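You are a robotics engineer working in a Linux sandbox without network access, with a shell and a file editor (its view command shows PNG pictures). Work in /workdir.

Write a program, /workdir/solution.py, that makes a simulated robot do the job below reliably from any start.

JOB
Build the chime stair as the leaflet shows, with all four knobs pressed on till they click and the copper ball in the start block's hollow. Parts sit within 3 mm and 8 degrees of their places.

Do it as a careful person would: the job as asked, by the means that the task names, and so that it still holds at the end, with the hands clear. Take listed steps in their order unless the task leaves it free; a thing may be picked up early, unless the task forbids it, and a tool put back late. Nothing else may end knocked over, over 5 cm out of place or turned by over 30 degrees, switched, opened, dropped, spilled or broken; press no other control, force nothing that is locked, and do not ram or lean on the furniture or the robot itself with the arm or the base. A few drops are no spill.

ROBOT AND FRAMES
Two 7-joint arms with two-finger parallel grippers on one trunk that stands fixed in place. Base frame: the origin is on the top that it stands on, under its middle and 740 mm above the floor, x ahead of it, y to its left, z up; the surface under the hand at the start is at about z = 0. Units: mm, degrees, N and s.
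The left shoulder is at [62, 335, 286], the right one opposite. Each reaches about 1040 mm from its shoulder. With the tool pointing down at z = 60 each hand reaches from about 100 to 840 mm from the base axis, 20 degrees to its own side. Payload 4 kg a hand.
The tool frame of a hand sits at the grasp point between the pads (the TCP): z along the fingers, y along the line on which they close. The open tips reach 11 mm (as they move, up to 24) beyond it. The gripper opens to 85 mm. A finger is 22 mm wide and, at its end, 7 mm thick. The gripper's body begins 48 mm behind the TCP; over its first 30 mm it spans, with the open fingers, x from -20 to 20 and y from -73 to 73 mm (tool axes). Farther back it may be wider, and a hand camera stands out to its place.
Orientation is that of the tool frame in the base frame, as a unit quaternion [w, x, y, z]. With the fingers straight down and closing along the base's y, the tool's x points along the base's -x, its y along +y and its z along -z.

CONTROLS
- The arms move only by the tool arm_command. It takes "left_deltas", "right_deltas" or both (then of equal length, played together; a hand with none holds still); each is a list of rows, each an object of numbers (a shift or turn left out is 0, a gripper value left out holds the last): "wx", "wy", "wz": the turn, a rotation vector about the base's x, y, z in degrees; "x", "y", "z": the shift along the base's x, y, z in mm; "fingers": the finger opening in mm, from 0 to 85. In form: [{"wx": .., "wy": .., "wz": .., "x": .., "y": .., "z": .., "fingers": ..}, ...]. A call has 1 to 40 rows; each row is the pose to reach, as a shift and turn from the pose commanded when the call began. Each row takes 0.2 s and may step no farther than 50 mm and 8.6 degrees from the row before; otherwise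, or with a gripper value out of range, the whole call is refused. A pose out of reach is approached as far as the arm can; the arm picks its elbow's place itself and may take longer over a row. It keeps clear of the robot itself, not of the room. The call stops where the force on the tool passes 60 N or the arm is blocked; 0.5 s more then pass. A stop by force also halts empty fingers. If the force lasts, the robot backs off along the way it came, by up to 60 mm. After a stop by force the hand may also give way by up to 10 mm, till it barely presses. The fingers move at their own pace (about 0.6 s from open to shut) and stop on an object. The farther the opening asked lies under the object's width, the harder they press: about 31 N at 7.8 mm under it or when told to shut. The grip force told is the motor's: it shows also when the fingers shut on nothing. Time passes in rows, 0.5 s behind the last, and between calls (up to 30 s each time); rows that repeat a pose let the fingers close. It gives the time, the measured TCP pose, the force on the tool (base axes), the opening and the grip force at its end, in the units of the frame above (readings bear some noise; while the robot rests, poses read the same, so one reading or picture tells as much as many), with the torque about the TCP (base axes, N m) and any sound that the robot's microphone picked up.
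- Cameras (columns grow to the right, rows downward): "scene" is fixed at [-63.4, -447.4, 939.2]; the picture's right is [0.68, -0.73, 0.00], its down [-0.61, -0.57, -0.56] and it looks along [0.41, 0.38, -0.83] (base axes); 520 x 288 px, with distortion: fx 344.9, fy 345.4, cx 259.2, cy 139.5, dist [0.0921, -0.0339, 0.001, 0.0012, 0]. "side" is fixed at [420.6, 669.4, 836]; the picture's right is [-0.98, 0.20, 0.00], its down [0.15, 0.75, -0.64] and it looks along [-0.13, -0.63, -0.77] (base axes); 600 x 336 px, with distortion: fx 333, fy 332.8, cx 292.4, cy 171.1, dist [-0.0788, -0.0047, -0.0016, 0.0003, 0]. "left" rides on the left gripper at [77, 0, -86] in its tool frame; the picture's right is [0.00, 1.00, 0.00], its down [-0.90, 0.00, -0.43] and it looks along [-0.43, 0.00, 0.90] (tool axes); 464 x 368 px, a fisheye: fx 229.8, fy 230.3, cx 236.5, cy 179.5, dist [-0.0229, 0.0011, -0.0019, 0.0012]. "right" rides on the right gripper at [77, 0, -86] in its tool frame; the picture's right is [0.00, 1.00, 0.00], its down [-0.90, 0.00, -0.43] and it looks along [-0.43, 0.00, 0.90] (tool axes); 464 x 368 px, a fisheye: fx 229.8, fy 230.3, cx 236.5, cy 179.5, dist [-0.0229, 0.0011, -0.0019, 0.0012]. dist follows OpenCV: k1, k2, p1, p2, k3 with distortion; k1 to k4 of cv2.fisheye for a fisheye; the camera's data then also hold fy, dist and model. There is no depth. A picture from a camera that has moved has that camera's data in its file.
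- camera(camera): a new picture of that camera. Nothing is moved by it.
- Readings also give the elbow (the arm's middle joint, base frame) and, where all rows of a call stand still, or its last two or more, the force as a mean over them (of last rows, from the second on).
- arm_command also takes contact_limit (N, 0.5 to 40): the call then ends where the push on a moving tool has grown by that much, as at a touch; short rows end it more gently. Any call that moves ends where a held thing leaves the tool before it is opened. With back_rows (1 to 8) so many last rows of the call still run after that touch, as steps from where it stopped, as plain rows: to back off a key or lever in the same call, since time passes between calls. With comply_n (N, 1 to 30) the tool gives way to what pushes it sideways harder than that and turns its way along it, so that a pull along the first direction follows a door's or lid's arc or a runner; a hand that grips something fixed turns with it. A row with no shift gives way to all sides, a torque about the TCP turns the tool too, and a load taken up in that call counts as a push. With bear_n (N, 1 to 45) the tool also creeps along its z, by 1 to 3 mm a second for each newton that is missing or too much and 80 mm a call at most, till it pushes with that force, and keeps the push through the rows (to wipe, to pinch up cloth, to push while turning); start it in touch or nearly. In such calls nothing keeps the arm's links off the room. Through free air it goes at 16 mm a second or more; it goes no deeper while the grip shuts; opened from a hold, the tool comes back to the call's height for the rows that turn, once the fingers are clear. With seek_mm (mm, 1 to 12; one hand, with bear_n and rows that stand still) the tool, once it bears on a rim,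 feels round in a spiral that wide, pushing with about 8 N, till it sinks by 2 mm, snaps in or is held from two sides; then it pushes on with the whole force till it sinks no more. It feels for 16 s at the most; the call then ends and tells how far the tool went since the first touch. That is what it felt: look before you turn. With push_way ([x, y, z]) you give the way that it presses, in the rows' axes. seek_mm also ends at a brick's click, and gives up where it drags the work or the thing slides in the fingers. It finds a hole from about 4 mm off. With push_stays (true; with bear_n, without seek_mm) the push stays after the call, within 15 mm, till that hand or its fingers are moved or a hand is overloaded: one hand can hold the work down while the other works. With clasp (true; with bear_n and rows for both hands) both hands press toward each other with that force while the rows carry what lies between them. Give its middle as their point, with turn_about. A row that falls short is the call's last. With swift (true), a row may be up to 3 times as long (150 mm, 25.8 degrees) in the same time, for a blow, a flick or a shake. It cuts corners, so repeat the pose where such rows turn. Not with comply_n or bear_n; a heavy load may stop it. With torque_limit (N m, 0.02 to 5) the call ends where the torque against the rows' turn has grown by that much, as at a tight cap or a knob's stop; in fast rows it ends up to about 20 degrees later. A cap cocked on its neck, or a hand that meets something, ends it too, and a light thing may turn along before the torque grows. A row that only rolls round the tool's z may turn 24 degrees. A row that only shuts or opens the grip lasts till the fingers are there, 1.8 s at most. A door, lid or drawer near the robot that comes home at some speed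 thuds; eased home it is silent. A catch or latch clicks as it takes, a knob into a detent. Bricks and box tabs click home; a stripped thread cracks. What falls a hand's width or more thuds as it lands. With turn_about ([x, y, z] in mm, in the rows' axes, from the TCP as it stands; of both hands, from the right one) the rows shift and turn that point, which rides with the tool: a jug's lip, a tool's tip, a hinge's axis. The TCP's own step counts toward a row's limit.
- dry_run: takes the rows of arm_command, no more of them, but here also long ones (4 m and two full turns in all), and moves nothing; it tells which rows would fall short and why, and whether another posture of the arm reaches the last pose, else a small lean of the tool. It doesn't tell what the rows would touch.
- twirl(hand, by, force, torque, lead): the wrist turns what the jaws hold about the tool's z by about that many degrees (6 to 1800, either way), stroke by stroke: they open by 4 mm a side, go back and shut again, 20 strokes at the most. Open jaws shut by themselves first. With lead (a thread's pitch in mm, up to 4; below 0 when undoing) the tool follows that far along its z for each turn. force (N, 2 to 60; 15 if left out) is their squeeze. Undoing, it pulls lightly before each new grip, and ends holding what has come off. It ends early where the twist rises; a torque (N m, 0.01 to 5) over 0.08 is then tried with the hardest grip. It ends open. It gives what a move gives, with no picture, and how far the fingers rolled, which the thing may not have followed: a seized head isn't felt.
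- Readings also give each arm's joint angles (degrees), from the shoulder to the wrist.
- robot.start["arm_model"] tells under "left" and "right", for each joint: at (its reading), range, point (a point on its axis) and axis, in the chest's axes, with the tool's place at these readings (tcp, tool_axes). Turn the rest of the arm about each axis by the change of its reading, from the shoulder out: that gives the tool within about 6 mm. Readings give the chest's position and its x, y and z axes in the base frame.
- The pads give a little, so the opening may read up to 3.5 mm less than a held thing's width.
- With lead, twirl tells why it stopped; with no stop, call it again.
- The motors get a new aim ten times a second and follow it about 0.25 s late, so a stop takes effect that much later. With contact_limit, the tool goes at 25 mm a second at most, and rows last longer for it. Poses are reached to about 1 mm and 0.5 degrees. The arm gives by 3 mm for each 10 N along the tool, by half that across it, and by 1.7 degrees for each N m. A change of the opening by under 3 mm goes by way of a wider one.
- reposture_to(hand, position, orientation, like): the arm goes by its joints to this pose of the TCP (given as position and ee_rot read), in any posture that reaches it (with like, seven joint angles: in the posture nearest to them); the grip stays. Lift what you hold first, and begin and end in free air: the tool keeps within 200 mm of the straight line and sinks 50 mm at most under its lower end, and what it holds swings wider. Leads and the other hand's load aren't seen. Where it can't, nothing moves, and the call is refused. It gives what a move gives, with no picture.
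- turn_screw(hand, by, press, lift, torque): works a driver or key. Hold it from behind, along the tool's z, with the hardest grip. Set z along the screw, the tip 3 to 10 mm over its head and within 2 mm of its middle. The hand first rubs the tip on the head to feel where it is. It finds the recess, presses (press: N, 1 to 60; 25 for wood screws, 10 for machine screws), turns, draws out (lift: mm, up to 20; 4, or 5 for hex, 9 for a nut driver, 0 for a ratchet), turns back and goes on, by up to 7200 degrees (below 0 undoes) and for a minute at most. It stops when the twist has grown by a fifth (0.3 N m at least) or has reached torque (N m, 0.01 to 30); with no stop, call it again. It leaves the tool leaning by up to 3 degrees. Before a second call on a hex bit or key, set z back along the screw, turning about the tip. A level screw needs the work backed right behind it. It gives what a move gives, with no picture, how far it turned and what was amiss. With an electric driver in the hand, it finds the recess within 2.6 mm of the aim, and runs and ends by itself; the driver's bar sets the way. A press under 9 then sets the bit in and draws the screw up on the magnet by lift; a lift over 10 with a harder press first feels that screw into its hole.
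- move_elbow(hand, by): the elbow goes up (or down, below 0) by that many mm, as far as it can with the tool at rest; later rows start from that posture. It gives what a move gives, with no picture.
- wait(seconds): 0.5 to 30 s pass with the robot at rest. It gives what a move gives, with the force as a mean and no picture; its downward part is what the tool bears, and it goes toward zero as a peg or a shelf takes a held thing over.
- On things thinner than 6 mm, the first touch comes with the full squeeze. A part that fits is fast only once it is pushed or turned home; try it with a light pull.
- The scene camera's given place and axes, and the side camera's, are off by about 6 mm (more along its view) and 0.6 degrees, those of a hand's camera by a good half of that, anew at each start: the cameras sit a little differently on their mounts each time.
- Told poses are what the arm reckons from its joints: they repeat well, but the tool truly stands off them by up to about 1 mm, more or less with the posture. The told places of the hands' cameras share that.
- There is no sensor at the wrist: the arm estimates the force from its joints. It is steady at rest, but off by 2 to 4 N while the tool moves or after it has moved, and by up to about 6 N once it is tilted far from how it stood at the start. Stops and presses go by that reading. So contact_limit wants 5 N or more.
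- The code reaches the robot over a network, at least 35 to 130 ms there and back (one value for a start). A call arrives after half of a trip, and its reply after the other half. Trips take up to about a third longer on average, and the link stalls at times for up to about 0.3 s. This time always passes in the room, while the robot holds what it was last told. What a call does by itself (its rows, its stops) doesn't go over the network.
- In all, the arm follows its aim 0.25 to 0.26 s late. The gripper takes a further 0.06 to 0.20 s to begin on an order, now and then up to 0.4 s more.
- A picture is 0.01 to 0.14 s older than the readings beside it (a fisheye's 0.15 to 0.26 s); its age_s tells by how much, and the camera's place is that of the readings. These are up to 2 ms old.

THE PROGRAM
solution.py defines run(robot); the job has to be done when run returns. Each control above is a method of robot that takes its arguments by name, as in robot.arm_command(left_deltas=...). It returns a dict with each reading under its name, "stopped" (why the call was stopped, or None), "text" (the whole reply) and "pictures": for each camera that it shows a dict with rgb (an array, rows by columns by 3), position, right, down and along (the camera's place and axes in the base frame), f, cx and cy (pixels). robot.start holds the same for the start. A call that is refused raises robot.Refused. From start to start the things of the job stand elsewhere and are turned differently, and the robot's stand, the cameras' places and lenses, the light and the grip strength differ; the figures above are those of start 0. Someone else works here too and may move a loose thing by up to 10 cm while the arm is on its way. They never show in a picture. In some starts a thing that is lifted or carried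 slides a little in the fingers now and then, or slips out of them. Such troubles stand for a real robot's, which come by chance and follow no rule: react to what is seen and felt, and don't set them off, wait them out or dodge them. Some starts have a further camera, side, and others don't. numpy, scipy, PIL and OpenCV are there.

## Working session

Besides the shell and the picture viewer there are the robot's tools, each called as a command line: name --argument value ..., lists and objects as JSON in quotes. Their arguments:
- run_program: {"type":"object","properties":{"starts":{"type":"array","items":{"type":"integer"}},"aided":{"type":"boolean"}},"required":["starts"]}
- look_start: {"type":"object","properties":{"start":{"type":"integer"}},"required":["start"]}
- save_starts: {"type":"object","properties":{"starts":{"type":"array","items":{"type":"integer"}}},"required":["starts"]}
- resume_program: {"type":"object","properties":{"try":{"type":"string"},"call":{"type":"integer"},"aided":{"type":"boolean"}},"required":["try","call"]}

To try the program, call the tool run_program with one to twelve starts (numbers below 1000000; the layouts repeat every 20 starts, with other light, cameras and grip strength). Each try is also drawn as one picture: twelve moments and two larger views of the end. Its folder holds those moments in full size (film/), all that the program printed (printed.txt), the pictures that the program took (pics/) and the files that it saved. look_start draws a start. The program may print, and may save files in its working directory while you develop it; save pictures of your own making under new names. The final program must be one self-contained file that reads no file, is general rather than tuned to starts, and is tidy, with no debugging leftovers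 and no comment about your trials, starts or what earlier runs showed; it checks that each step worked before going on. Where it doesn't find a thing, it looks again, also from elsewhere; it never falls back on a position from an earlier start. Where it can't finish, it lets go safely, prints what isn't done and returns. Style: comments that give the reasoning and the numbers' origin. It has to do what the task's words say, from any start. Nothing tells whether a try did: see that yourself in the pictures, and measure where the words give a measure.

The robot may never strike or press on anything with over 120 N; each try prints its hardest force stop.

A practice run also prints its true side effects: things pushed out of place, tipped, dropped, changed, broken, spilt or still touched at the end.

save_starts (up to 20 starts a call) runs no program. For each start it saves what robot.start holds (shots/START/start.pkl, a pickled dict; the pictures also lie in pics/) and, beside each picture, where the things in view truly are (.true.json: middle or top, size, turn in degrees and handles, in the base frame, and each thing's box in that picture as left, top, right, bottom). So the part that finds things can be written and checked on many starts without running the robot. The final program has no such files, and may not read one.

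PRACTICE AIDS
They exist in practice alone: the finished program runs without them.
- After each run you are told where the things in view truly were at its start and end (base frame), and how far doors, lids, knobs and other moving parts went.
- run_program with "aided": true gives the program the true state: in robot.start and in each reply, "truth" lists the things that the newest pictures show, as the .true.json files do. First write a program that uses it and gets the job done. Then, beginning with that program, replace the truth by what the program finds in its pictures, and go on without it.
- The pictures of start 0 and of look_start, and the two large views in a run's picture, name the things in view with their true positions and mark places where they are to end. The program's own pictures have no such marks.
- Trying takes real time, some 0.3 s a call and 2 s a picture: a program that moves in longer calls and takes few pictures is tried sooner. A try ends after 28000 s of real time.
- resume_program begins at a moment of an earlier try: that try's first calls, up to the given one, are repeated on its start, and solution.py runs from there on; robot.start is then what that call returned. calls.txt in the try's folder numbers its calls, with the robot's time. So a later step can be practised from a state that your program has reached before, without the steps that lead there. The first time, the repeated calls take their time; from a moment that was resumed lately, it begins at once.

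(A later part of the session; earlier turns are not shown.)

```bash
cd /workdir; cat src/e_parts.py src/f_scene.py src/y_dev.py
```

```text
# ---------------------------------------------------------------- parts

# A way to hold a part: the tool's pose in the part's frame, the part's width between the pads,
# and what it costs against the best way. A deep grip is the safest, as a part may slide in the
# fingers; where it leaves them no room at the seat, the part is let go `short` above that.
# `tag` is the same for grips that differ only by a turn that leaves the part looking the same.
Grip = collections.namedtuple('Grip', 'T width short cost tag')

LEANS = (0, -15, 15, -25, 25, -35, 35, -45, 45)     # about the line on which the fingers close


def bite(lean, depth, aside):
    """How far from the pads' ends they meet a point, if it is `aside` of their middle and their
    lowest corner is `depth` under it. They are 22 wide."""
    lean = math.radians(lean)
    return (depth - 11 * abs(math.sin(lean)) + aside * math.sin(lean)) / math.cos(lean)


def make_grip(tag, point, facing, lean, width, depth, aside=0.0, short=0.0, cost=0.0):
    back = bite(lean, depth, aside) - tip_reach(width)
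    T = downward(*point, facing) @ pose(wy=lean) @ pose(aside, 0, back)
    return Grip(T, width, short, cost + abs(lean) / 8, tag)


class Part:
    """`lead` is how far a part slides home after it first meets its seat."""

    waits_at = None         # the height of its fixture; None for what lies about
    rise = 24               # the last look before the grip is taken from this much higher
    leans = LEANS[:3]       # with which it may be built in
    crown = None            # where closed fingers press it home, if it is let go short of that
    waist = 0.0             # the height of the middle about which a round part may be turned

    def __init__(self, name, shape, lead, goal=None):
        self.name, self.shape, self.lead, self.goal = name, shape, lead, goal
        self.T = None                       # where it lies loose, if that is known
        self.seat = None                    # its pose on the base, once it is built in
        self.grip = self.held = None        # while it is held: its pose in the tool's frame
        self.last_seen = pose(350)
        self.strayed = False                # it has fallen, and may lie anyhow
        self.takes = []                     # (arm, grip, its pose) of each time it was taken

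    def target(self):
        """Its place, in the base's frame."""
        return self.goal

    def grips(self, facings, lean):
        raise NotImplementedError

    def grudge(self, arm, grip):
        """What a grip costs for being like those that went wrong where the part now lies."""
        return sum((arm is other) + 4 * (norm(grip.T[:3, 3] - bad.T[:3, 3]) < 3
                                         and abs(grip.T[:3, 1] @ bad.T[:3, 1]) > 0.9)
                   for other, bad, T in self.takes if apart(T, self.T) < 5 and turned(T, self.T) < 8)


class Stringer(Part):
    waits_at, rise = TRAY_FLOOR, 48

    def __init__(self, groove):
        super().__init__('stringer', stringer_shape(), BASE_TOP - SEAT, groove)

    def grips(self, facings, lean):
        """Over its centre of mass; the camera sees more of it from the low end."""
        return [make_grip((facing, lean), (-13.5, 0, 34), facing, lean, 12, 16, cost=facing / 180)
                for facing in (0, 180)]


class Bar(Part):
    waits_at, crown = RAILS, (0, 0, 5)

    def __init__(self, colour, stringers):
        self.step, self.stringers = list(BAR_COLOURS).index(colour), stringers
        super().__init__(colour + ' bar', bar_shape(self.step, *BAR_COLOURS[colour]), 12 - WASHER)

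    def target(self):
        pin = ((self.step - 2.5) * 27.1, 0, step_top(self.step) + WASHER)
        right, left = sorted((apply(s.seat, pin) for s in self.stringers), key=lambda p: p[1])
        return pose(*(left + right) / 2, wz=bearing(left - right) - 90)

    def grips(self, facings, lean):
        """One finger comes down over the next lower bar, which is 3 mm under this one."""
        return [make_grip((facing, lean, under), (0, 0, 2.5), facing, lean, 22, 2.5 + under,
                          short=max(0, under - 1.2), cost=(7 - under) / 2)
                for facing in (90, -90) for under in (7, 1, -1.2)]


class EndPiece(Part):
    """The start block or the end box. Each has two posts for the fences."""

    def __init__(self, name, shape, x, length, height, post):
        super().__init__(name, shape, BASE_TOP - SEAT, pose(x, 0, SEAT))
        self.length, self.height, self.post = length, height, post
        self.depth = min(height - 9, 24)
        self.rise = self.depth + 14

    def collar(self, side):
        """The foot of one of its posts, in the base's frame."""
        return apply(self.seat, (self.post[0], 16 * side, self.post[1]))

    def grips(self, facings, lean):
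        """The camera sees it best from outside the stair. In place there is no room for a finger
        between it and the bars, so a grip along its length (tag None) serves only to move it."""
        point, depth = (0, 0, self.height - self.depth / 2), self.depth / 2
        outward = bearing(self.goal[:3, 3])
        across = [make_grip((turn, lean), point, outward + turn, lean, 50, depth, cost=turn / 180)
                  for turn in (0, 180)]
        return across + [make_grip(None, point, facing, lean, self.length, depth)
                         for facing in (90, 270)]


class Fence(Part):
    waits_at, rise, crown = 10.0, 30, (0, 0, 40)

    def __init__(self, side, block, box):
        super().__init__('fence', fence_shape(), POST)
        self.side, self.block, self.box = side, block, box

    def target(self):
        high, low = self.block.collar(self.side), self.box.collar(self.side)
        return pose(*((high + low) / 2)[:2], low[2], wz=bearing(low - high))

    def grips(self, facings, lean):
        """Over the middle of a bar, so that the tips clear the next higher one, and off the
        rail's middle towards the camera, so that this sees an eye from above."""
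        return [make_grip((facing, lean), (x, 0, 36 - 0.29 * x), facing, lean, 8, 14, short=9)
                for x, facing in ((13.5, 0), (-13.5, 180))]


class Round(Part):
    """A part that can be taken from any side. `shoulder` is how far above its waist the pads
    still find its full width."""

    def grips(self, facings, lean):
        """Off-centre and shallow grips are for when it lies against something, or the hand has
        to lean. Less than 2.5 mm on the pads would be within the errors of arm and camera."""
        grips = []
        for depth, aside in itertools.product(self.depths, (0, -4, 4, -7, 7)):
            margin = bite(lean, depth, aside) + self.shoulder
            cost = abs(aside) / 4 + 5 * (1 - margin / (self.depths[0] + self.shoulder))
            tag = (depth, aside, lean if self.shoulder else 0)
            grips += [make_grip(tag, self.waist * Z, facing, lean, self.width, depth, aside,
                                self.short(depth), cost) for facing in facings if margin > 2.5]
        return grips

    def short(self, depth):
        return 0


class Ball(Round):
    width, waist, shoulder, depths = 12.7, 6.35, 0, (5.0, 3.2)
    leans = LEANS[:1]

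    def __init__(self, block):
        super().__init__('ball', Sphere(self.waist, COPPER), HOLLOW)
        self.block = block

    def target(self):
        return self.block.seat @ pose(-12, 0, self.block.height - HOLLOW)

    def short(self, depth):
        """The tips stop 1 mm over the block."""
        return depth - self.waist + HOLLOW + 1


class Knob(Round):
    width, waist, shoulder, depths = 15, 9.0, 4, (7.5, 4.5, 1.0)

    def __init__(self, piece, side):
        super().__init__('knob', knob_shape(), POST - EYE_HEIGHT)
        self.piece, self.side = piece, side

    def target(self):
        return pose(*self.piece.collar(self.side) + EYE_HEIGHT * Z)


# ---------------------------------------------------------------- the table and what is on it

CRUISE = 140.0          # what is carried stays this high: the finished stair stands 127 tall
SEEN = 0.5              # a thing counts as seen if this share of its edge points is met

# How far off a guess may be: for a first find, for a thing on a known floor, and for the base.
# Height and tilt are left as free as the arm's own errors need.
ROUGH = (10, 10, 4, 0.5, 0.5, 4)
STANDING = (4, 4, 0.5, 0.15, 0.15, 4)
WORK = (2, 2, 0.8, 0.15, 0.15, 0.7)


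class Scene:
    """What is known of the things on the table."""

    def __init__(self):
        stringers = [Stringer(groove) for groove in GROOVES]
        # From the low end upward, so that the fingers always have a free step beside them.
        bars = [Bar(colour, stringers) for colour in reversed(BAR_COLOURS)]
        block = EndPiece('start block', block_shape(), -106, 44, 78, (8, 84.7))
        box = EndPiece('end box', box_shape(), 106, 42, 25, (-8, 27.7))
        self.ball = Ball(block)
        self.parts = [*stringers, *bars, block, box, self.ball,         # the leaflet's order
                      *(Fence(side, block, box) for side in (-1, 1)),
                      *(Knob(piece, side) for piece in (block, box) for side in (-1, 1))]
        self.base = self.corner = None
        self.fixtures = [(mounts_shape(), np.eye(4))]
        self.trays = []
        self.ruled_out = []                 # (kind of part, pose) of what only looked like one

    def stair(self, without=None):
        """The base with the parts that are built in, as one shape."""
        shape = base_shape()
        for part in self.parts:
            if part.seat is not None and part is not without:
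                shape.add(part.shape, part.seat)
        return shape

    def around(self, without=None):
        """Everything known but the stair, as (shape, pose) pairs."""
        loose = [(p.shape, p.T) for p in self.parts if p.T is not None and p is not without]
        return self.fixtures + self.trays + loose

    def everything(self, without=None):
        stair = [] if self.base is None else [(self.stair(without), self.base)]
        return self.around(without) + stair

    def floor(self, T):
        """The height of the surface under a pose."""
        floors = [(tray.solids[0][1], at, TRAY_FLOOR) for tray, at in self.trays]
        for half, at, z in floors:
            if (np.abs(apply(inv(at), T[:3, 3])[:2]) < half[:2]).all():
                return z
        return 0.0

    def facings(self):
        """Directions to try for the hand: all round, and exactly along the base and the trays."""
        along = [heading(T) for T in [self.base] + [at for _, at in self.trays]]
        return [*range(0, 360, 20), *(yaw + turn for yaw in along for turn in range(0, 360, 90))]

    def refit(self, shape, T, views, others, spread=STANDING, turns=True):
        """Fit a shape from T, and from the quarter turns that a sweep might mistake for it."""
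        best = (-1, None)
        for turn in range(0, max(shape.period, 1), 90) if turns else [0]:
            guess = Guess(T @ pose(wz=turn), spread)
            share, = fit(views, [(shape, guess)], others, reaches=(6, 4, 2.5, 1.5))
            if shape.hue is not None:       # red, orange and yellow lie only 25 degrees apart
                misses = [view.hue_miss(shape, guess.T) for view in views]
                share *= math.exp(-(np.nanmin([*misses, 180]) / (22 if shape.hue < 90 else 60)) ** 4)
            if share > best[0]:
                best = (share, guess.T)
        return best

    def find(self, shape, views, z, others, spread=STANDING, centre=None, radius=300, **options):
        """Where the views show a shape, best first, as (share, pose). z None: on the floor."""
        found, tried = [], []
        for view in views:
            middle = view.tool[:2, 3] if centre is None else centre
            for T in view.sweep(shape, middle, radius, 2 if z is None else z, **options):
                if all(apart(T, other) > 3 for other in tried):
                    tried.append(T)
                    start = levelled(T, self.floor(T) if z is None else z)
                    found.append(self.refit(shape, start, views, others, spread, 'yaws' not in options))
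        found.sort(key=lambda entry: -entry[0])
        distinct = []
        for share, T in found:
            if share > SEEN and all(apart(T, other) > 12 for _, other in distinct):
                distinct.append((share, T))
        note('find', [(round(s, 2), numbers(T)[:3].round(1).tolist(), round(heading(T), 1)) for s, T in distinct[:6]], 'next', [round(s, 2) for s, _ in found if s <= SEEN][:1])  #DBG
        return distinct

    def spot(self, part, views, **where):
        """Look in these views for a part, and for those of its twins that aren't known yet."""
        twins = [p for p in self.parts if p.name == part.name and p.T is None and p.seat is None]
        twins.sort(key=lambda p: p is not part)
        note('spot', part.name)  #DBG
        for z in dict.fromkeys([part.waits_at, None]):
            found = self.find(part.shape, views, z, self.everything(), keep=3 + len(twins), **where)
            for _, T in found:
                middle = apply(T, part.shape.skin.mean(0))[None]
                if (twins and Solids(self.everything()).clearance(middle, 2) > 1
                        and all(name != part.name or apart(T, at) > 10 for name, at in self.ruled_out)):
                    twin = twins.pop(0)
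                    flipped = part.shape.period == 180 and T[:2, 0] @ twin.last_seen[:2, 0] < 0
                    twin.T = T @ pose(wz=180 * flipped)
            if part.T is not None:
                return True
        return False




# ================= development hooks (not part of the final program)
import time, pickle, os, traceback, copy
np.set_printoptions(suppress=True, linewidth=250, precision=2)
DEV = dict(log=None, calls=0, t0=time.time(), n=0, time=0, offline=False)
def note(*a):
    if DEV['log'] is not None: print(*[str(x).replace('np.float64', '') for x in a], file=DEV['log'], flush=True)
def log(arm, r):
    DEV['time'] = r['time_s']
    extra = [l for l in r['text'].split('\n') if l and not l.startswith(('time_s', 'left_', 'right_', 'chest', 'stopped in row'))]
    extra = [l for l in extra if 'joints allow' not in l]
    note('   #%d t%.0f/%.0f' % (DEV['calls'], r['time_s'], time.time() - DEV['t0']), arm.side[0], arm.T[:3, 3].round(1), 'F', arm.force.round(1), 'gap', arm.gap, 'q', np.round(r[arm.side + '_joint angles']).astype(int), 'STOP ' + r['stopped'][:90] if r.get('stopped') else '', ' | '.join(extra)[:330] if DEV['calls'] else '')
def keep(view, arm, picture):
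    DEV['n'] += 1; view.number = DEV['n']; view.raw = dict(picture=dict(picture), tcp=arm.T[:3, 3].copy(), gap=arm.gap, side=arm.side)
    view.raw['picture'] = {k: np.array(v) if k == 'rgb' else v for k, v in picture.items()}
    note('   view', view.number)
    pickle.dump(dict(view.raw, mount=arm.mount.T), open('view_%03d.pkl' % view.number, 'wb'))
def shown(view, placed, others):
    if DEV['log'] is not None and not DEV['offline']:
        flat = lambda L: [(s.edges if e else None, s.solids, getattr(s, 'radius', 0), s.convex, T) for (s, T), e in L]
        pickle.dump(dict(placed=flat((p, 1) for p in placed), others=flat((p, 0) for p in others)), open('shown_%03d.pkl' % view.number, 'wb'))
def state_of(b):
    s = b.scene; flat = lambda L: [(sh.solids, T) for sh, T in L]
    return dict(base=s.base, corner=s.corner, fixtures=flat(s.fixtures), trays=flat(s.trays), ruled_out=s.ruled_out, mounts=[a.mount.T for a in b.arms], busy=b.busy and b.busy.side,
                parts=[{k: v for k, v in vars(p).items() if isinstance(v, (np.ndarray, int, float, bool, type(None)))} for p in s.parts], calls=DEV['calls'], n=DEV['n'])
def restore(b, d):
    s = b.scene
    def shape(solids): sh = Shape(); sh.solids = solids; return sh
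    s.base, s.corner, s.ruled_out = d['base'], d['corner'], d['ruled_out']
    s.fixtures, s.trays = ([(shape(a), T) for a, T in d[k]] for k in ('fixtures', 'trays'))
    for a, T in zip(b.arms, d['mounts']): a.mount = Guess(T, [.3] * 3 + [.05] * 3)
    for p, v in zip(s.parts, d['parts']): vars(p).update({k: v[k] for k in ('T', 'seat', 'last_seen')})
    b.busy = {'left': b.left, 'right': b.right, None: None}[d['busy']]; DEV['calls'] = d['calls']; DEV['n'] = d['n']
def look_round(b, part):
    x, y = part.last_seen[:2, 3]; note('look_round', x, y)
    try:
        b.view_from(x, y); b.view_from(x + 60, y - 60)
    except Trouble as t: note('look_round failed', t)
Builder.look_round = look_round
class Enough(Exception): pass
def checkpoint(b, part):
    k = b.scene.parts.index(part); note('=====', k, part.name, 'call', DEV['calls'], 't', DEV['time'])
    pickle.dump(state_of(b), open('state_%02d.pkl' % k, 'wb'))
    if k >= CONFIG.get('until', 99): raise Enough()
class Counting:
    def __init__(s, r): s.r = r; s.start = r.start; s.Refused = r.Refused
    def __getattr__(s, n):
        def f(**k): DEV['calls'] += 1; return getattr(s.r, n)(**k)
        return f
_run = run
def run(robot):
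    DEV['log'] = open('log.txt', 'w')
    try:
        if 'state' in CONFIG:
            def survey(b):
                t, d = min(CONFIG['state'], key=lambda e: abs(e[0] - robot.start['time_s'])); note('resumed', t, robot.start['time_s']); restore(b, pickle.loads(d))
            Builder.survey = survey
        _run(Counting(robot))
    except Enough: pass
    except Exception:
        note(traceback.format_exc()); print(traceback.format_exc()[-600:])
    note('END', DEV['time'], time.time() - DEV['t0']); DEV['log'].close()
```

```bash
cd /workdir; cat src/g_job.py
```

```text
# ---------------------------------------------------------------- the job

Plan = collections.namedtuple('Plan', 'cost arm take put')

TRIES = 8               # for each part; a detour counts as one
DETOUR = 5              # the cost of setting a part down on the way and taking it anew


class Builder:
    def __init__(self, robot):
        self.scene = Scene()
        self.left, self.right = self.arms = Arm(robot, 'left'), Arm(robot, 'right')
        self.busy = None                    # the arm that isn't parked

    # ---- moving about

    def parking(self, arm):
        """Out of the other arm's way, and with a view of its own tray."""
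        if arm is self.left:
            return downward(370, max(self.scene.base[1, 3] + 380, 400), 260, -90)
        return downward(330, min(self.scene.base[1, 3] - 360, -330), 260, 90)

    def obstacles(self, arm, without=None):
        other = self.right if arm is self.left else self.left
        return Solids(self.scene.everything(without) + other.body(self.parking(other)))

    def park(self):
        if self.busy:
            self.travel(self.busy, self.parking(self.busy), 85)
            self.busy = None

    def travel(self, arm, goal, gap=None):
        """Up to cruising height and across, to `goal` or as far over it as that height asks.
        An empty hand takes the opening `gap` once it is up."""
        if self.busy is not arm:
            self.park()
            self.busy = arm
        skin = hand_shape(round(max(arm.gap, gap or 0))).skin
        if arm.load:
            skin = np.vstack([skin, apply(arm.load.held, arm.load.shape.skin)])
        start, end = (raised(T, max(0, CRUISE - apply(T, skin)[:, 2].min())) for T in (arm.T, goal))
        if start[2, 3] > arm.T[2, 3] + 2 and arm.move(start):
            raise Trouble('the hand caught on something')
        if gap is not None and abs(gap - arm.gap) > 2:
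            arm.command(np.zeros((1, 6)), fingers=gap)
        for stop in self.route(arm, start, end, skin):
            arm.swing(stop)

    def route(self, arm, start, end, skin):
        """The poses to swing through. The joints turn evenly, so the hand goes in an arc round
        the shoulder. Where that passes too near the leaflet or a wall, it is raised or drawn in;
        where it bulges by nearly the 200 mm that the robot allows, it is made in two halves."""
        first, last = arm.posture(start), arm.posture(end)
        if last is None:
            raise Trouble('a place is out of reach')
        if first is None:
            return [end]
        solids = self.obstacles(arm)

        def room(*stops):
            joints = [first, *(arm.posture(T) for T in stops)]
            if any(q is None for q in joints):
                return -math.inf
            return min(solids.clearance(apply(arm.links(a + (b - a) * k / 8)[2], skin), 15)
                       for a, b in zip(joints, joints[1:]) for k in range(1, 8))

        middle = arm.links((first + last) / 2)[2]
        bulge = norm(middle[:3, 3] - (start[:3, 3] + end[:3, 3]) / 2)
        plain = [middle, end] if bulge > 150 else [end]
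        if room(*plain) >= 12:
            return plain
        ways = [plain, [raised(T, 90) for T in (start, *plain)] + [end]]
        away = spoke(bearing(middle[:3, 3] - arm.shoulder))
        for up, out in itertools.product((60, 120), (0, -80, 80, -160)):
            ways.append([pose(*(out * away + up * Z)) @ middle, end])
        return max(ways, key=lambda stops: room(*stops) - len(stops))

    def view_from(self, x, y):
        """A picture from high over a place, by whichever hand gets there."""
        arms = self.arms if y > self.scene.base[1, 3] + 100 else self.arms[::-1]
        for arm in arms:
            solids = self.obstacles(arm)
            for back, turn in itertools.product((0, 60, 120), (-90, 90, -140, 140, 0)):
                out = unit(np.array([x, y]) - arm.shoulder[:2])
                T = downward(x, y, 210, bearing(out) - turn * arm.sign)
                T[:2, 3] -= back * out * np.sign(apart(T, pose(*arm.shoulder)) - 400)
                if self.room(arm, T, 85, solids, 25) >= 25:
                    self.travel(arm, T, 85)
                    return [arm.look()]
        return []

    # ---- getting to know the table

    def survey(self):
        """Find the base and the room, calibrate both cameras on the base, find the parts."""
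        scene = self.scene
        for arm in self.arms:
            arm.swing(downward(370, 230 * arm.sign, 260, -90 * arm.sign))
        views = {arm: [arm.look()] for arm in self.arms}
        first = views[self.left] + views[self.right]

        def landmark(name, shape, **where):
            found = scene.find(shape, first, 0, scene.fixtures, ROUGH, **where)
            if not found:
                self.left.swing(downward(330, 30, 280, 180))
                found = scene.find(shape, [self.left.look()], 0, scene.fixtures, ROUGH, **where)
            if not found:
                raise Trouble(f'the {name} was not found')
            return levelled(found[0][1], 0)

        scene.base = landmark('base', base_shape(), centre=(300, 0))
        leaflet = leaflet_shape()
        scene.fixtures.append((leaflet, landmark('leaflet', leaflet, centre=(520, 50), yaws=(0,))))
        self.right.swing(self.parking(self.right))
        views[self.right].append(self.right.look())
        scene.corner = views[self.right][-1].table_corner()
        if scene.corner is None:
            self.right.swing(raised(self.parking(self.right), 100) @ pose(wz=30))
            scene.corner = self.right.look().table_corner()
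            self.right.swing(self.parking(self.right))
        if scene.corner is None:
            raise Trouble("the table's corner was not found")
        scene.fixtures.append((walls_shape(), scene.corner))
        note('corner', scene.corner[:2, 3])  #DBG

        for arm in self.arms:
            views[arm] += self.calibrate(arm)
            self.park()
        views[self.left].append(self.left.look())
        self.take_stock(views[self.left], views[self.right])
        for part in scene.parts:            # these stand tall enough to be in the hand's way
            if isinstance(part, EndPiece) and part.T is None:
                self.search(part)

    def calibrate(self, arm):
        """The camera sits up to 6 mm and 0.6 degrees off its told place. Seen from three
        sides, the base shows by how much. If they disagree, the base has been moved."""
        scene, shape = self.scene, base_shape()
        for _ in range(3):
            x, y = scene.base[:2, 3]
            out, views = bearing(scene.base[:3, 3] - arm.shoulder), []
            for turn in (-115, 0, 115):
                self.travel(arm, downward(x, y, 165, out + turn * arm.sign), 85)
                views.append(arm.look())
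            base = Guess(scene.base, (10, 10, 0.01, 0.01, 0.01, 3))
            share, = fit(views, [(shape, base)], reaches=(12, 10, 8, 5, 3, 2, 1.5, 1.5),
                         calibrate=True)
            note('calibrated', share, numbers(arm.mount.T), numbers(base.T))  #DBG
            if share > 0.75:
                scene.base = base.T
                return views
            arm.mount.frame = arm.mount.prior
            for _, T in scene.find(shape, [arm.look()], 0, scene.fixtures, ROUGH)[:1]:
                scene.base = levelled(T, 0)
        raise Trouble('the cameras could not be calibrated on the base')

    def take_stock(self, left_views, right_views):
        scene = self.scene
        views = left_views + right_views
        for part in scene.parts:
            if isinstance(part, (Stringer, Bar)) and part.T is None:
                if not scene.spot(part, [left_views[0], left_views[-1]]):
                    scene.spot(part, left_views[1:-1])
            if isinstance(part, Stringer) and part.T is not None:
                for bar in scene.parts:     # they lie the same way round, letters and all
                    if isinstance(bar, Bar):
                        bar.last_seen = part.T
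        # The pale tray hardly shows against the table, but the stringers stand in clips on it.
        stringers = [p.T for p in scene.parts if isinstance(p, Stringer) and p.T is not None]
        if len(stringers) == 2:
            middle = pose(*(stringers[0][:2, 3] + stringers[1][:2, 3]) / 2, wz=heading(stringers[0]))
            scene.trays.append((pale_tray_shape(), middle @ pose(0, -88.5)))
        tray = tray_shape(148.5, 143, DARK)
        for _, T in scene.find(tray, right_views[:3], 0, scene.everything())[:1]:
            scene.trays.append((tray, levelled(T, 0)))
        for kind, pictures in ((Fence, right_views[:2]), (EndPiece, views), (Round, views)):
            for part in scene.parts:
                if isinstance(part, kind) and part.T is None:
                    scene.spot(part, pictures)
                if isinstance(part, Fence) and kind is Fence and part.T is not None:
                    scene.fixtures.append((fence_stand_shape(), part.T))

    def search(self, part):
        """Go over the whole table, from where the part was last known outward."""
        scene = self.scene
        ys = np.arange(scene.corner[1, 3] + 170, scene.base[1, 3] + 520, 190)
        places = sorted(itertools.product((250, 480), ys), key=lambda p: apart(pose(*p), part.last_seen))
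        for x, y in [part.last_seen[:2, 3], *places]:
            if scene.spot(part, self.view_from(x, y), radius=240):
                return
        scene.ruled_out.clear()
        raise Trouble(f'the {part.name} was not found')

    # ---- choosing a grip

    @staticmethod
    def room(arm, T, gap, solids, enough=5.0):
        """The hand's clearance at T and on the way straight down to it."""
        if arm.posture(T) is None or arm.posture(raised(T, 120)) is None:
            return -math.inf
        skin = apply(T, hand_shape(round(gap)).skin)
        for height in (1.5, 20, 50):        # the tips may come close to what is under them
            enough = solids.clearance(skin + height * Z, enough) if enough > 0 else enough
        return enough

    def rate(self, arm, grips, T, solids, seated=False):
        """For each tag the best of the grips that can be made on a part at T: (cost, grip)."""
        best = {}
        for grip in sorted(grips, key=lambda g: g.cost):
            tool = raised(T @ grip.T, grip.short * seated)
            joints = arm.posture(tool)
            if joints is None:
                continue
            cost = grip.cost + abs(joints[6]) / 200 + max(0, abs(joints[6]) - 145) / 8
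            if cost < best.get(grip.tag, [math.inf])[0]:
                room = self.room(arm, tool, grip.width + OPEN_BY, solids, 3.0)
                cost += 4 * (3 - room)
                if room > 1.6 and cost < best.get(grip.tag, [math.inf])[0]:
                    best[grip.tag] = (cost, grip)
        return best

    def ways(self, part, T, leans, seated=False):
        """The grips that can be made on a part at T, as {(arm, tag): (cost, grip)}."""
        facings, ways = np.array(self.scene.facings()) - heading(T), {}
        for arm in self.arms:
            solids = self.obstacles(arm, part)
            for lean in leans:
                grips = part.grips(facings, lean)
                if T is part.T:
                    grips = [g._replace(cost=g.cost + part.grudge(arm, g)) for g in grips]
                rated = self.rate(arm, grips, T, solids, seated)
                for tag, way in rated.items():
                    ways[arm, tag] = min(way, ways.get((arm, tag), way), key=lambda w: w[0])
                if isinstance(part, Round) and not seated:      # these have hundreds of grips
                    if any(cost < abs(lean) / 8 + 1 for cost, _ in rated.values()):
                        break
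        return ways

    def plans(self, takes, puts):
        """The takes that a put can follow, the best first. Changing arms costs a little."""
        plans = [Plan(cost + puts[key][0] + (key[0] is not self.busy) / 2, key[0], grip, puts[key][1])
                 for key, (cost, grip) in takes.items() if key in puts]
        return sorted(plans, key=lambda plan: plan.cost)

    def stops(self, part):
        """Free places at which a part can be set down, the handiest first."""
        scene = self.scene
        solids = Solids(scene.everything(part)[1:])
        space = norm(part.shape.skin[:, :2], axis=1).max() + 30
        places = [pose(x, y) for x in range(225, 650, 25)
                  for y in np.arange(scene.corner[1, 3] + 100, scene.base[1, 3] + 300, 25)]
        places = [T for T in places if solids.clearance(T[None, :3, 3], space) >= space]
        places.sort(key=lambda T: apart(T, part.T) + 2 * apart(T, scene.base))
        stops = [T @ pose(wz=yaw) for T in places[:40:3] for yaw in range(0, 360, 30)]
        if isinstance(part, Bar):           # on the rails, where others lay, a deep grip is possible
            rails = [T for bar in scene.parts if isinstance(bar, Bar) and bar.seat is not None
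                     for _, _, T in bar.takes[:1] if solids.clearance(T[None, :3, 3] + 9 * Z, 8) > 7]
            stops = [T @ pose(wz=yaw) for T in rails for yaw in (0, 180)] + stops
        return stops

    def plan(self, part):
        """How to take a part and put it in its place. Some lie close under a shoulder, or out of
        the reach of the arm that reaches their place, or so that the wrist would run out of turn.
        They go by way of a free place, which is then given too."""
        scene = self.scene
        takes = self.ways(part, part.T, LEANS)
        puts = self.ways(part, scene.base @ part.target(), part.leans, seated=True)
        puts = {key: way for key, way in puts.items() if key[1] is not None}
        if not takes or not puts:
            raise Trouble('the hand has no room for it')
        best = (math.inf, None, None)
        for plan in self.plans(takes, puts)[:1]:
            best = (plan.cost, plan, None)
        least_put = min(cost for cost, _ in puts.values())
        stops = functools.cache(lambda: self.stops(part))
        for (arm, _), (cost, grip) in sorted(takes.items(), key=lambda take: take[1][0])[:10]:
            if best[0] < cost + DETOUR + least_put + 1.5:
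                break
            solids = self.obstacles(arm, part)
            easy = (T for T in stops() if self.rate(arm, [grip], T, solids).get(
                grip.tag, [math.inf])[0] < grip.cost + 0.7)
            for T in itertools.islice(easy, 12):
                for onward in self.plans(self.ways(part, T, [0]), puts)[:1]:
                    if cost + DETOUR + onward.cost < best[0]:
                        best = (cost + DETOUR + onward.cost, Plan(cost, arm, grip, grip), T)
                if best[0] < cost + DETOUR + least_put + 1.5:
                    break
        if best[1] is None:
            raise Trouble('no way to take it was found')
        return best[1:]

    # ---- taking a part

    def sight(self, arm, part, turns=False):
        """Measure a part anew from where the hand is. Somebody may have moved it."""
        scene, view, before = self.scene, arm.look(), part.T
        share, T = scene.refit(part.shape, before, [view], scene.everything(part), turns=turns)
        note('sight', part.name, round(share, 2), numbers(inv(before) @ T), numbers(T))  #DBG
        shown(view, [(part.shape, T)], scene.everything(part))  #DBG
        part.last_seen = before
        if share < SEEN:
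            part.T = None
            if not scene.spot(part, [view], centre=before[:2, 3], radius=130):
                scene.ruled_out.append((part.name, before))
            raise Trouble('it is not where it was')
        part.T = T
        if apart(T, before) > 8 or turned(T, before) > 8:
            raise Trouble('it lies otherwise than it seemed')

    def take(self, plan, part):
        _, arm, grip, put = plan
        gap = grip.width + OPEN_BY
        part.takes.append((arm, grip, part.T))
        self.travel(arm, raised(part.T @ grip.T, part.rise + 40), gap)
        self.sight(arm, part, turns=isinstance(part, EndPiece))
        arm.descend(raised(part.T @ grip.T, part.rise))
        self.sight(arm, part)
        goal = part.T @ grip.T
        part.takes[-1] = (arm, grip, part.T)
        if self.room(arm, goal, gap, self.obstacles(arm, part)) < 1:
            raise Trouble('the fingers have no room')
        arm.move(raised(goal, part.rise - 3))
        if not arm.descend(goal, step=3):
            arm.trim(goal[:3, 3], within=0.8)
        arm.fingers(grip.width - SQUEEZE)
        if not arm.holds(grip):
            arm.fingers(gap)
            raise Trouble('the grip missed')
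        # The pads centre it and turn it square; along them it stays where it was. A round part
        # is from now on thought of as turned to suit the grip with which it is put in place.
        x, _, z, _, wy, _ = numbers(inv(arm.T) @ goal)
        part.held, waist = pose(x, 0, z, wy=wy) @ inv(put.T), part.waist * Z
        part.held[:3, 3] += apply(pose(x, 0, z, wy=wy) @ inv(grip.T), waist) - apply(part.held, waist)
        part.T, part.grip, arm.load = None, put, part
        arm.glide(16 * Z, step=4)

    def set_down(self, arm, place, grip):
        part, goal = arm.load, place @ grip.T
        goal[:3, 3] += apply(place, part.waist * Z) - apply(goal @ part.held, part.waist * Z)
        self.travel(arm, goal)
        arm.move(raised(goal, 16), step=5, contact_limit=10)
        arm.trim(raised(goal, 16)[:3, 3], within=0.6)
        arm.move(raised(goal, -2), step=1.2, contact_limit=7)
        part.T = pose(*(arm.T - goal)[:2, 3]) @ place
        arm.let_go()

    # ---- building a part in

    def find_stair(self, view, part, T):
        """The stair's pose as the arm has to reckon it in this posture; `part` is at T."""
        scene, stair = self.scene, self.scene.stair(part)
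        others = scene.around() + [(part.shape, T)]
        work = Guess(scene.base, WORK)
        best = (*fit([view], [(stair, work)], others), work.T)
        note('stair', round(best[0], 2), work.strayed())  #DBG
        if best[0] < SEEN:                  # the base lies loose, and may have been shifted
            for T in view.sweep(base_shape(), scene.base[:2, 3], 120, 0):
                share, T = scene.refit(stair, T, [view], others, WORK)
                note('stair elsewhere', round(share, 2), numbers(inv(scene.base) @ T))  #DBG
                best = max(best, (share - 0.1, T), key=lambda entry: entry[0])
        if best[0] < 0.3:
            raise Trouble('the stair was lost from sight')
        before, scene.base = scene.base, levelled(best[1], 0)
        if apart(scene.base, before) > 8 or turned(scene.base, before) > 4:
            raise Trouble('the stair has been moved')
        return best[1]

    def line_up(self, arm):
        """Measure the held part and the stair in one picture. Gives the pose of the part's seat.
        The part may have slid down in the fingers, or swung between them."""
        scene, part, view = self.scene, arm.load, arm.look()
        T = view.tool @ part.held
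        work = self.find_stair(view, part, T)
        others = scene.around() + [(scene.stair(), work)]
        pads = inv(part.held) @ pose(z=tip_reach(arm.gap) - 8)
        tilt = 0.1 if isinstance(part, Round) else 1

        def trial(slid, swung):
            guess = Guess(raised(T @ pads @ pose(wy=swung) @ inv(pads), -slid),
                          (0.6, 0.5, 2, 0.3 * tilt, 3 * tilt, 0.3 * tilt), pads)
            share, = fit([view], [(part.shape, guess)], others, reaches=(6, 4, 2.5, 1.5, 1.5))
            return share - 0.04 * bool(slid or swung), guess.T

        trials = [trial(slid, 0) for slid in (0, 4, 8, 12)]
        if max(share for share, _ in trials) < SEEN and not isinstance(part, Round):
            trials += [trial(slid, swung) for slid in (0, 6, 12, 18) for swung in (-14, -7, 0, 7, 14)]
        share, found = max(trials, key=lambda entry: entry[0])
        note('line_up', round(share, 2), 'load', numbers(inv(T @ pads) @ found @ pads), 'off', numbers(inv(work @ part.target()) @ found))  #DBG
        shown(view, [(scene.stair(), work), (part.shape, found)], scene.around())  #DBG
        part.held = inv(view.tool) @ found
        return work @ part.target()

    def insert(self, arm, feel):
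        """Bring the held part down into its seat. Tells whether it went in."""
        part = arm.load
        seat = self.line_up(arm)
        above = raised(seat, part.lead + 2)
        arm.move(above @ inv(part.held))
        arm.trim(above[:3, 3], part.held[:3, 3])

        def height():
            return (arm.T @ part.held)[2, 3] - seat[2, 3]

        # Where the fingers have no room at the seat they stop short; else it is pushed home.
        drop = height() + 2
        if part.grip.short:
            drop = min(drop, arm.T[2, 3] - (seat @ part.grip.T)[2, 3] - part.grip.short)
        end = max(0, height() - drop)
        note('aligned', numbers(inv(seat) @ arm.T @ part.held), 'end', round(end, 1))  #DBG
        arm.glide(-drop * Z, step=1.2, contact_limit=7)
        note('descended', numbers(inv(seat) @ arm.T @ part.held))  #DBG
        entered = end + max(1.5, (part.lead - end) / 2)
        if feel and height() > entered and not arm.clicked:
            arm.command(np.zeros((2, 6)), bear_n=10, seek_mm=3, push_way=[0, 0, -1])
            note('sought', numbers(inv(seat) @ arm.T @ part.held))  #DBG
        if not isinstance(part, Knob):
            return height() < entered
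        if not arm.clicked and height() < part.lead - 2:
            arm.glide(-(height() + 6) * Z, step=1.2, contact_limit=25)
        return arm.clicked

    def build_in(self, arm):
        scene, part = self.scene, arm.load
        seat = scene.base @ part.target()
        self.travel(arm, raised(seat, part.lead + 20) @ inv(part.held))
        arm.descend(raised(self.line_up(arm), part.lead + 6) @ inv(part.held))
        # Feeling round drags the loose base along, so it comes only after two plain tries.
        if not any(self.insert(arm, feel=k > 1) for k in range(5)):
            raise Trouble('it would not go in')
        part.seat = part.target()
        arm.let_go()
        if not self.inspect(arm, part):
            part.seat, part.last_seen, part.strayed = None, seat, True
            raise Trouble('it is not seated')

    def press(self, arm, part, seat):
        """Press a part home with the closed fingers. Tells by how much it stands too high."""
        skin, solids = hand_shape(0).skin, Solids([(part.shape, seat)])
        goal = arm.T.copy()
        goal[:3, 3] += apply(seat, part.crown) + 15 * Z - apply(arm.T, tip_reach(0) * Z)
        while solids.clearance(apply(goal, skin), 1) > 0.1:
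            goal = raised(goal, -0.2)
        arm.move(raised(goal, 14), fingers=0, step=12)
        arm.glide(-17 * Z, step=1.2, contact_limit=7)
        height = arm.T[2, 3] - goal[2, 3]
        note('felt', arm.T[:3, 3] - goal[:3, 3], arm.force)  #DBG
        arm.glide(55 * Z, step=12, fingers=part.grip.width + OPEN_BY)
        return height

    def looks_seated(self, part, view):
        """See whether a part is in its place, and just where: the next ones go by that."""
        scene, target = self.scene, part.target()
        work = self.find_stair(view, part, scene.base @ target)
        guess = Guess(work @ target, (1, 1, 0.3, 0.1, 0.1, 1))
        share, = fit([view], [(part.shape, guess)], scene.around() + [(scene.stair(part), work)])
        note('inspect', part.name, round(share, 2), guess.strayed())  #DBG
        shown(view, [(scene.stair(part), work), (part.shape, guess.T)], scene.around())  #DBG
        if share < 0.4 or apart(guess.T, work @ target) > 2.5:
            return False
        part.seat = levelled(inv(work) @ guess.T, target[2, 3])
        return True

    def inspect(self, arm, part):
        """A knob has proved itself by its click. In doubt, look again from elsewhere."""
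        if isinstance(part, Knob):
            return True
        seat = self.scene.base @ part.seat
        if part.crown is not None and abs(self.press(arm, part, seat)) > 2:
            return False
        return (self.looks_seated(part, arm.look())
                or any(self.looks_seated(part, view) for view in self.view_from(*seat[:2, 3])))

    # ---- the whole

    def put_back(self):
        """A part that is still held goes back to where it was taken from."""
        if self.busy and self.busy.load:
            arm, grip, place = self.busy.load.takes[-1]
            self.set_down(arm, place, grip)

    def install(self, part):
        for _ in range(TRIES):
            try:
                self.put_back()
                if part.T is None:
                    self.search(part)
                plan, place = self.plan(part)
                note('plan', part.name, plan.arm.side, round(plan.cost, 1), numbers(plan.take.T), plan.take.tag, None if place is None else numbers(place))  #DBG
                self.take(plan, part)
                if place is None:
                    self.build_in(plan.arm)
                else:
                    self.set_down(plan.arm, place, plan.take)
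            except Trouble as trouble:
                print(f'The {part.name}: {trouble}.')
                note('TROUBLE', part.name, trouble)  #DBG
                if part.strayed and part.T is None: self.look_round(part)  #DBG
            if part.seat is not None:
                return
        raise Trouble(f'the {part.name} could not be built in')

    def build(self):
        scene, ball = self.scene, self.scene.ball
        self.survey()
        for part in scene.parts:
            if part.seat is not None: continue  #DBG
            checkpoint(self, part)  #DBG
            self.install(part)
        # The hollow is shallow, and the later steps may have shaken the ball out of it.
        seat = scene.base @ ball.seat
        if not all(self.looks_seated(ball, view) for view in self.view_from(*seat[:2, 3])):
            ball.seat, ball.last_seen = None, seat
            self.install(ball)

    def finish(self):
        for step in (self.put_back, self.park):
            try:
                step()
            except Trouble as trouble:
                print(f'While clearing the hands: {trouble}.')
        missing = [part.name for part in self.scene.parts if part.seat is None]
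        print('Not built in: ' + ', '.join(missing) if missing else 'The chime stair is built.')


def run(robot):
    builder = Builder(robot)
    try:
        builder.build()
    except Trouble as trouble:
        print(f'Stopping: {trouble}.')
    builder.finish()
```

```bash
cd /workdir; cat dev/t.py dev/brief.py dev/lg.py dev/build.py dev/ed.py; ls runs/011_start23 | head -30
```

```text
import sys,glob,json,time,pickle; sys.path.insert(0,'/workdir/dev')
for f in sorted(glob.glob('/workdir/src/[a-y]_*.py')): exec(compile(open(f).read(),f,'exec'))
CONFIG={}
from PIL import Image
from truths import truth
np.set_printoptions(suppress=True,linewidth=180,precision=2)
def loadpic(f):
    d=json.load(open(f[:-4]+'.json')); d['rgb']=np.array(Image.open(f).convert('RGB')); return d
def save(a,name='a',k=1):
    im=Image.fromarray(np.clip(a,0,255).astype(np.uint8))
    if k!=1: im=im.resize((int(im.width*k),int(im.height*k)),Image.LANCZOS)
    im.save('/workdir/pics/'+name+'.png')
def mont(ims,cols):
    H=max(i.shape[0] for i in ims); W=max(i.shape[1] for i in ims); rows=(len(ims)+cols-1)//cols
    M=np.zeros((H*rows,W*cols,3),np.uint8)
    for k,i in enumerate(ims): M[(k//cols)*H:(k//cols)*H+i.shape[0],(k%cols)*W:(k%cols)*W+i.shape[1]]=np.clip(i,0,255)
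    return M
def toolpose(rep,side):
    q=rep[side+'_ee_rot']; T=np.eye(4); T[:3,:3]=Rotation.from_quat([*q[1:],q[0]]).as_matrix(); T[:3,3]=rep[side+'_position']; return T
def views(run,mounts=None,gap=85):
    import re,os
    fs=[f for f in sorted(glob.glob(f'/workdir/runs/{run}/pics/*.png')) if not f.split('/')[-1].startswith('000_') and f.endswith(('left.png','right.png'))]
    mounts=mounts or {s:Guess(np.eye(4),[4]*3+[.5]*3) for s in ('left','right')}; out=[]; P=[]
    if run[:3] in ('005','006'):
        num=lambda t:np.array([float(x) for x in t.split()])
        for l in open(f'/workdir/runs/{run}/log.txt'):
            m=re.match(r'(.) (post|to \[(.*?)\]) err \[(.*?)\]',l)
            if m: P.append((num(m[3]) if m[3] else np.array([370,230 if m[1]=='l' else -230,260]))+num(m[4]))
        P=[P[k] for k in [0,1,2,3,4,5,6,8,10,11,12,13,15]]
    for i,f in enumerate(fs):
        p=loadpic(f); s=f.split('_')[-1][:-4]; A=np.array([p['right'],p['down'],p['along']]).T
        v=View(p,P[i] if P else p['position']-A@CAMERA[:3,:3].T@CAMERA[:3,3],mounts[s],gap); v.side=s; v.file=f; out.append(v)
    return out
def calviews(s):
    cal=pickle.load(open('/workdir/dev/cal.pkl','rb'))[s]
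    return views(SURVEY[s] if s else '003_start0',{k:Guess(cal[i],[.3]*3+[.05]*3) for i,k in enumerate(('left','right'))}),cal
def rgb_of(v): return np.sqrt(v.light*255).round().astype(np.uint8)
def overlay(v,placed,k=3,pad=12,reach=1.5,others=(),crop=True,mask=False):
    pts=[]
    for i,(sh,T) in enumerate(placed):
        P,n,o,w=v.find_edges(sh,T,Solids([*others,*placed[:i],*placed[i+1:]]),reach); pts+=list(zip(v.project(P),o,w))
    uv=np.array([p[0] for p in pts]).reshape(-1,2)
    lo,hi=(np.clip(uv.min(0)-pad,0,[463,367]).astype(int),np.clip(uv.max(0)+pad,0,[464,368]).astype(int)) if crop and len(uv) else (np.array([0,0]),np.array([464,368]))
    im=rgb_of(v)
    if mask: im[(cv2.morphologyEx(v.free,cv2.MORPH_GRADIENT,np.ones((2,2),np.uint8))>0)]=(255,255,0)
    if k<0: k=-k/max(hi-lo)
    im=cv2.resize(im[lo[1]:hi[1],lo[0]:hi[0]],None,fx=k,fy=k,interpolation=cv2.INTER_CUBIC)
    for p,o,w in pts: cv2.circle(im,tuple(np.round((p-lo+.5)*k-.5).astype(int).tolist()),1,(0,0,255) if w<.25 else (0,255,255) if abs(o)<.7 else (255,0,0),-1)
    return im
def grid(v,T,u0,u1,v0,v1,k=6,tick=10):
    u,w=np.meshgrid(np.arange(u0,u1,1/k),np.arange(v1,v0,-1/k)); im=v.sample(rgb_of(v),v.project(apply(T,np.dstack([u,w,0*u]))),cv2.INTER_CUBIC); ov=im.copy()
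    for a in range(int(np.ceil(u0/tick))*tick,int(u1)+1,tick): cv2.line(ov,(int((a-u0)*k),0),(int((a-u0)*k),9999),(0,255,255)); cv2.putText(im,str(a),(int((a-u0)*k)+1,10),0,.35,(255,0,0))
    for a in range(int(np.ceil(v0/tick))*tick,int(v1)+1,tick): cv2.line(ov,(0,int((v1-a)*k)),(9999,int((v1-a)*k)),(0,255,255)); cv2.putText(im,str(a),(1,int((v1-a)*k)-2),0,.35,(255,0,0))
    return (im*.8+ov*.2).astype(np.uint8)
SURVEY={int(r.split('start')[1]):r.split('/')[-1] for r in glob.glob('/workdir/runs/00[56]_*')}
def rv(run,n):
    d=pickle.load(open(f'/workdir/runs/{run}/view_{n:03d}.pkl','rb')); v=View(d['picture'],d['tcp'],Guess(d['mount'],[.3]*3+[.05]*3),d['gap']); v.side=d['side']; v.number=n; return v
def rshown(run,n):
    d=pickle.load(open(f'/workdir/runs/{run}/shown_{n:03d}.pkl','rb')); out=[]
    for key in ('placed','others'):
        L=[]
        for e,so,r,c,T in d[key]:
            s=Sphere(r,COPPER) if r else Shape(convex=c); s.solids=so
            if e is not None: s.edges=e
            L.append((s,T))
        out.append(L)
    return out
def show(run,ns,cols=2,k=1.4,crop=False,raw=False):
    import os; ims=[]
    for n in ns:
        v=rv(run,n)
        if not raw and os.path.exists(f'/workdir/runs/{run}/shown_{n:03d}.pkl'):
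            P,O=rshown(run,n); im=overlay(v,P,k=k,others=O,crop=crop)
        else: im=cv2.resize(rgb_of(v),None,fx=abs(k) if k>0 else 1,fy=abs(k) if k>0 else 1,interpolation=cv2.INTER_CUBIC)
        cv2.putText(im,str(n),(4,16),0,.6,(255,0,255),2); ims.append(im)
    save(mont(ims,cols))
import sys,re,glob
def n(s): return [float(x) for x in s.split()]
runs=[r.split('/')[-1] for a in sys.argv[1:] if a!='-q' for r in sorted(glob.glob('/workdir/runs/'+a+('*' if '_' not in a else '')),key=lambda r:int(r.split('start')[-1]))]
for run in runs:
    out=''
    for l in open(f'/workdir/runs/{run}/log.txt'):
        B=[x for x in re.findall(r'\[([-\d. e]+)\]',l)]; w=l.split()
        sh=lambda: re.search(r' (-?\d\.\d+|0) ',l)[1].lstrip('0')
        if l.startswith('====='): out+='\n'+w[1]+' '+w[2][:6]
        elif l.startswith('calibrated'): out+=' cal%.2f'%float(w[1])
        elif l.startswith('plan'): out+=' '+('L' if ' left ' in l else 'R')+('' if l.strip().endswith('None') else '(detour)')
        elif l.startswith('sight'): out+=' s'+sh()
        elif l.startswith('stair else'): out+=' E'+sh()
        elif l.startswith('stair'): out+=' w'+sh()
        elif l.startswith('line_up'):
            ld=n(B[0]); out+='/'+sh()+('<SLID %.1f,%.1f,%.1f r%.1f>'%(*ld[:3],ld[4]) if max(abs(x) for x in ld[:3])>1.5 or abs(ld[4])>2 else '')
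        elif l.startswith('aligned'): end=float(w[-1])
        elif l.startswith('descended'): o=n(B[0]); out+=' D%.1f'%(o[2]-end)
        elif l.startswith(('sought','pressed')): o=n(B[0]); out+=' %s%.1f'%(w[0][:4].upper(),o[2])
        elif l.startswith('felt'): out+=' F%.1f'%n(B[0])[2]
        elif l.startswith('inspect'): out+='/i'+sh()
        elif l.startswith('ball at'): out+=' ball'+sh()
        elif l.startswith('TROUBLE'): out+=' !'+l[8:].strip()[-30:]+'!'
        elif l.startswith('END'): out+=' END %.0f/%.0f'%(float(w[1]),float(w[2]))
        elif l.startswith('Traceback'): out+=' !TRACEBACK!'
        if 'left the tool' in l: out+=' <LEFT TOOL>'
        if re.search('heard',l): out+=' <'+l.split('heard:')[1].strip()[:14]+'>'
    L=out.split('\n')
    if '-q' in sys.argv: L=[l for i,l in enumerate(L) if i==0 or re.search(r'!|SLID|LEFT|thud| E\.|detour|D.*D[-\d]|END',l)]
    print(run,'\n   '.join(L))
import sys,re
f=sys.argv[1]; f=f if '/' in f else '/workdir/runs/%s/log.txt'%f
a=int(sys.argv[2]) if len(sys.argv)>2 else 0; b=int(sys.argv[3]) if len(sys.argv)>3 else a; mode=sys.argv[4] if len(sys.argv)>4 else 's'
k=-1
for l in open(f):
    l=l.rstrip()
    if l.startswith('====='): k=int(l.split()[1])
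    if not a<=k<=b: continue
    l=re.sub(r' +',' ',l).replace('[ ','[').replace(' ]',']').replace('stopped in row','row').replace('the force on the tool changed by as much as was asked','LIMIT')
    if mode=='s' and (l.startswith(('cmd',' view','swing')) or l.startswith(' #') and 'STOP' not in l and len(l.split(']')[-1])<3): continue
    if mode=='m': l=re.sub(r'q \[.*?\]','',l)
    print(l[:int(sys.argv[5]) if len(sys.argv)>5 else 230])
import sys,glob,re
args=dict(a.split('=') for a in sys.argv[1:] if '=' in a); final='final' in sys.argv
src=''.join(open(f).read() for f in sorted(glob.glob('/workdir/src/[a-x]_*.py')))
if final: src=''.join(l for l in src.splitlines(True) if '#DBG' not in l)
else:
    cfg={}
    if 'until' in args: cfg['until']=int(args['until'])
    if 'state' in args:      # state=RUN:K,RUN:K
        cfg['state']=[]
        for a in args['state'].split(','):
            r,k=a.split(':'); l=[l for l in open(f'/workdir/runs/{r}/log.txt') if l.startswith('===== %s '%k)][0].split()
            print(r,'call',l[-3],'t',l[-1]); cfg['state'].append((float(l[-1]),open(f'/workdir/runs/{r}/state_{int(k):02d}.pkl','rb').read()))
    src+=open('/workdir/src/y_dev.py').read()+'CONFIG = %r\n'%cfg
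    if 'extra' in args: src+=open(args['extra']).read()
compile(src,'s','exec'); open('/workdir/solution.py','w').write(src); print(len(src.splitlines()),'lines')
def sub(p,a,b,c=1):
    p='/workdir/src/'+p; s=open(p).read(); assert a in s,(p,a[:80]); open(p,'w').write(s.replace(a,b,c))
def between(p,a,z,b):
    p='/workdir/src/'+p; s=open(p).read(); i=s.index(a); j=s.index(z,i) if z else len(s); open(p,'w').write(s[:i]+b+s[j:])
calls.txt
film
film.png
log.txt
pics
printed.txt
shown_011.pkl
shown_012.pkl
shown_013.pkl
shown_014.pkl
shown_015.pkl
shown_016.pkl
shown_017.pkl
shown_018.pkl
shown_019.pkl
shown_020.pkl
shown_021.pkl
shown_022.pkl
shown_023.pkl
shown_024.pkl
shown_025.pkl
shown_026.pkl
shown_027.pkl
shown_028.pkl
shown_029.pkl
shown_030.pkl
shown_031.pkl
shown_032.pkl
shown_033.pkl
shown_034.pkl
```

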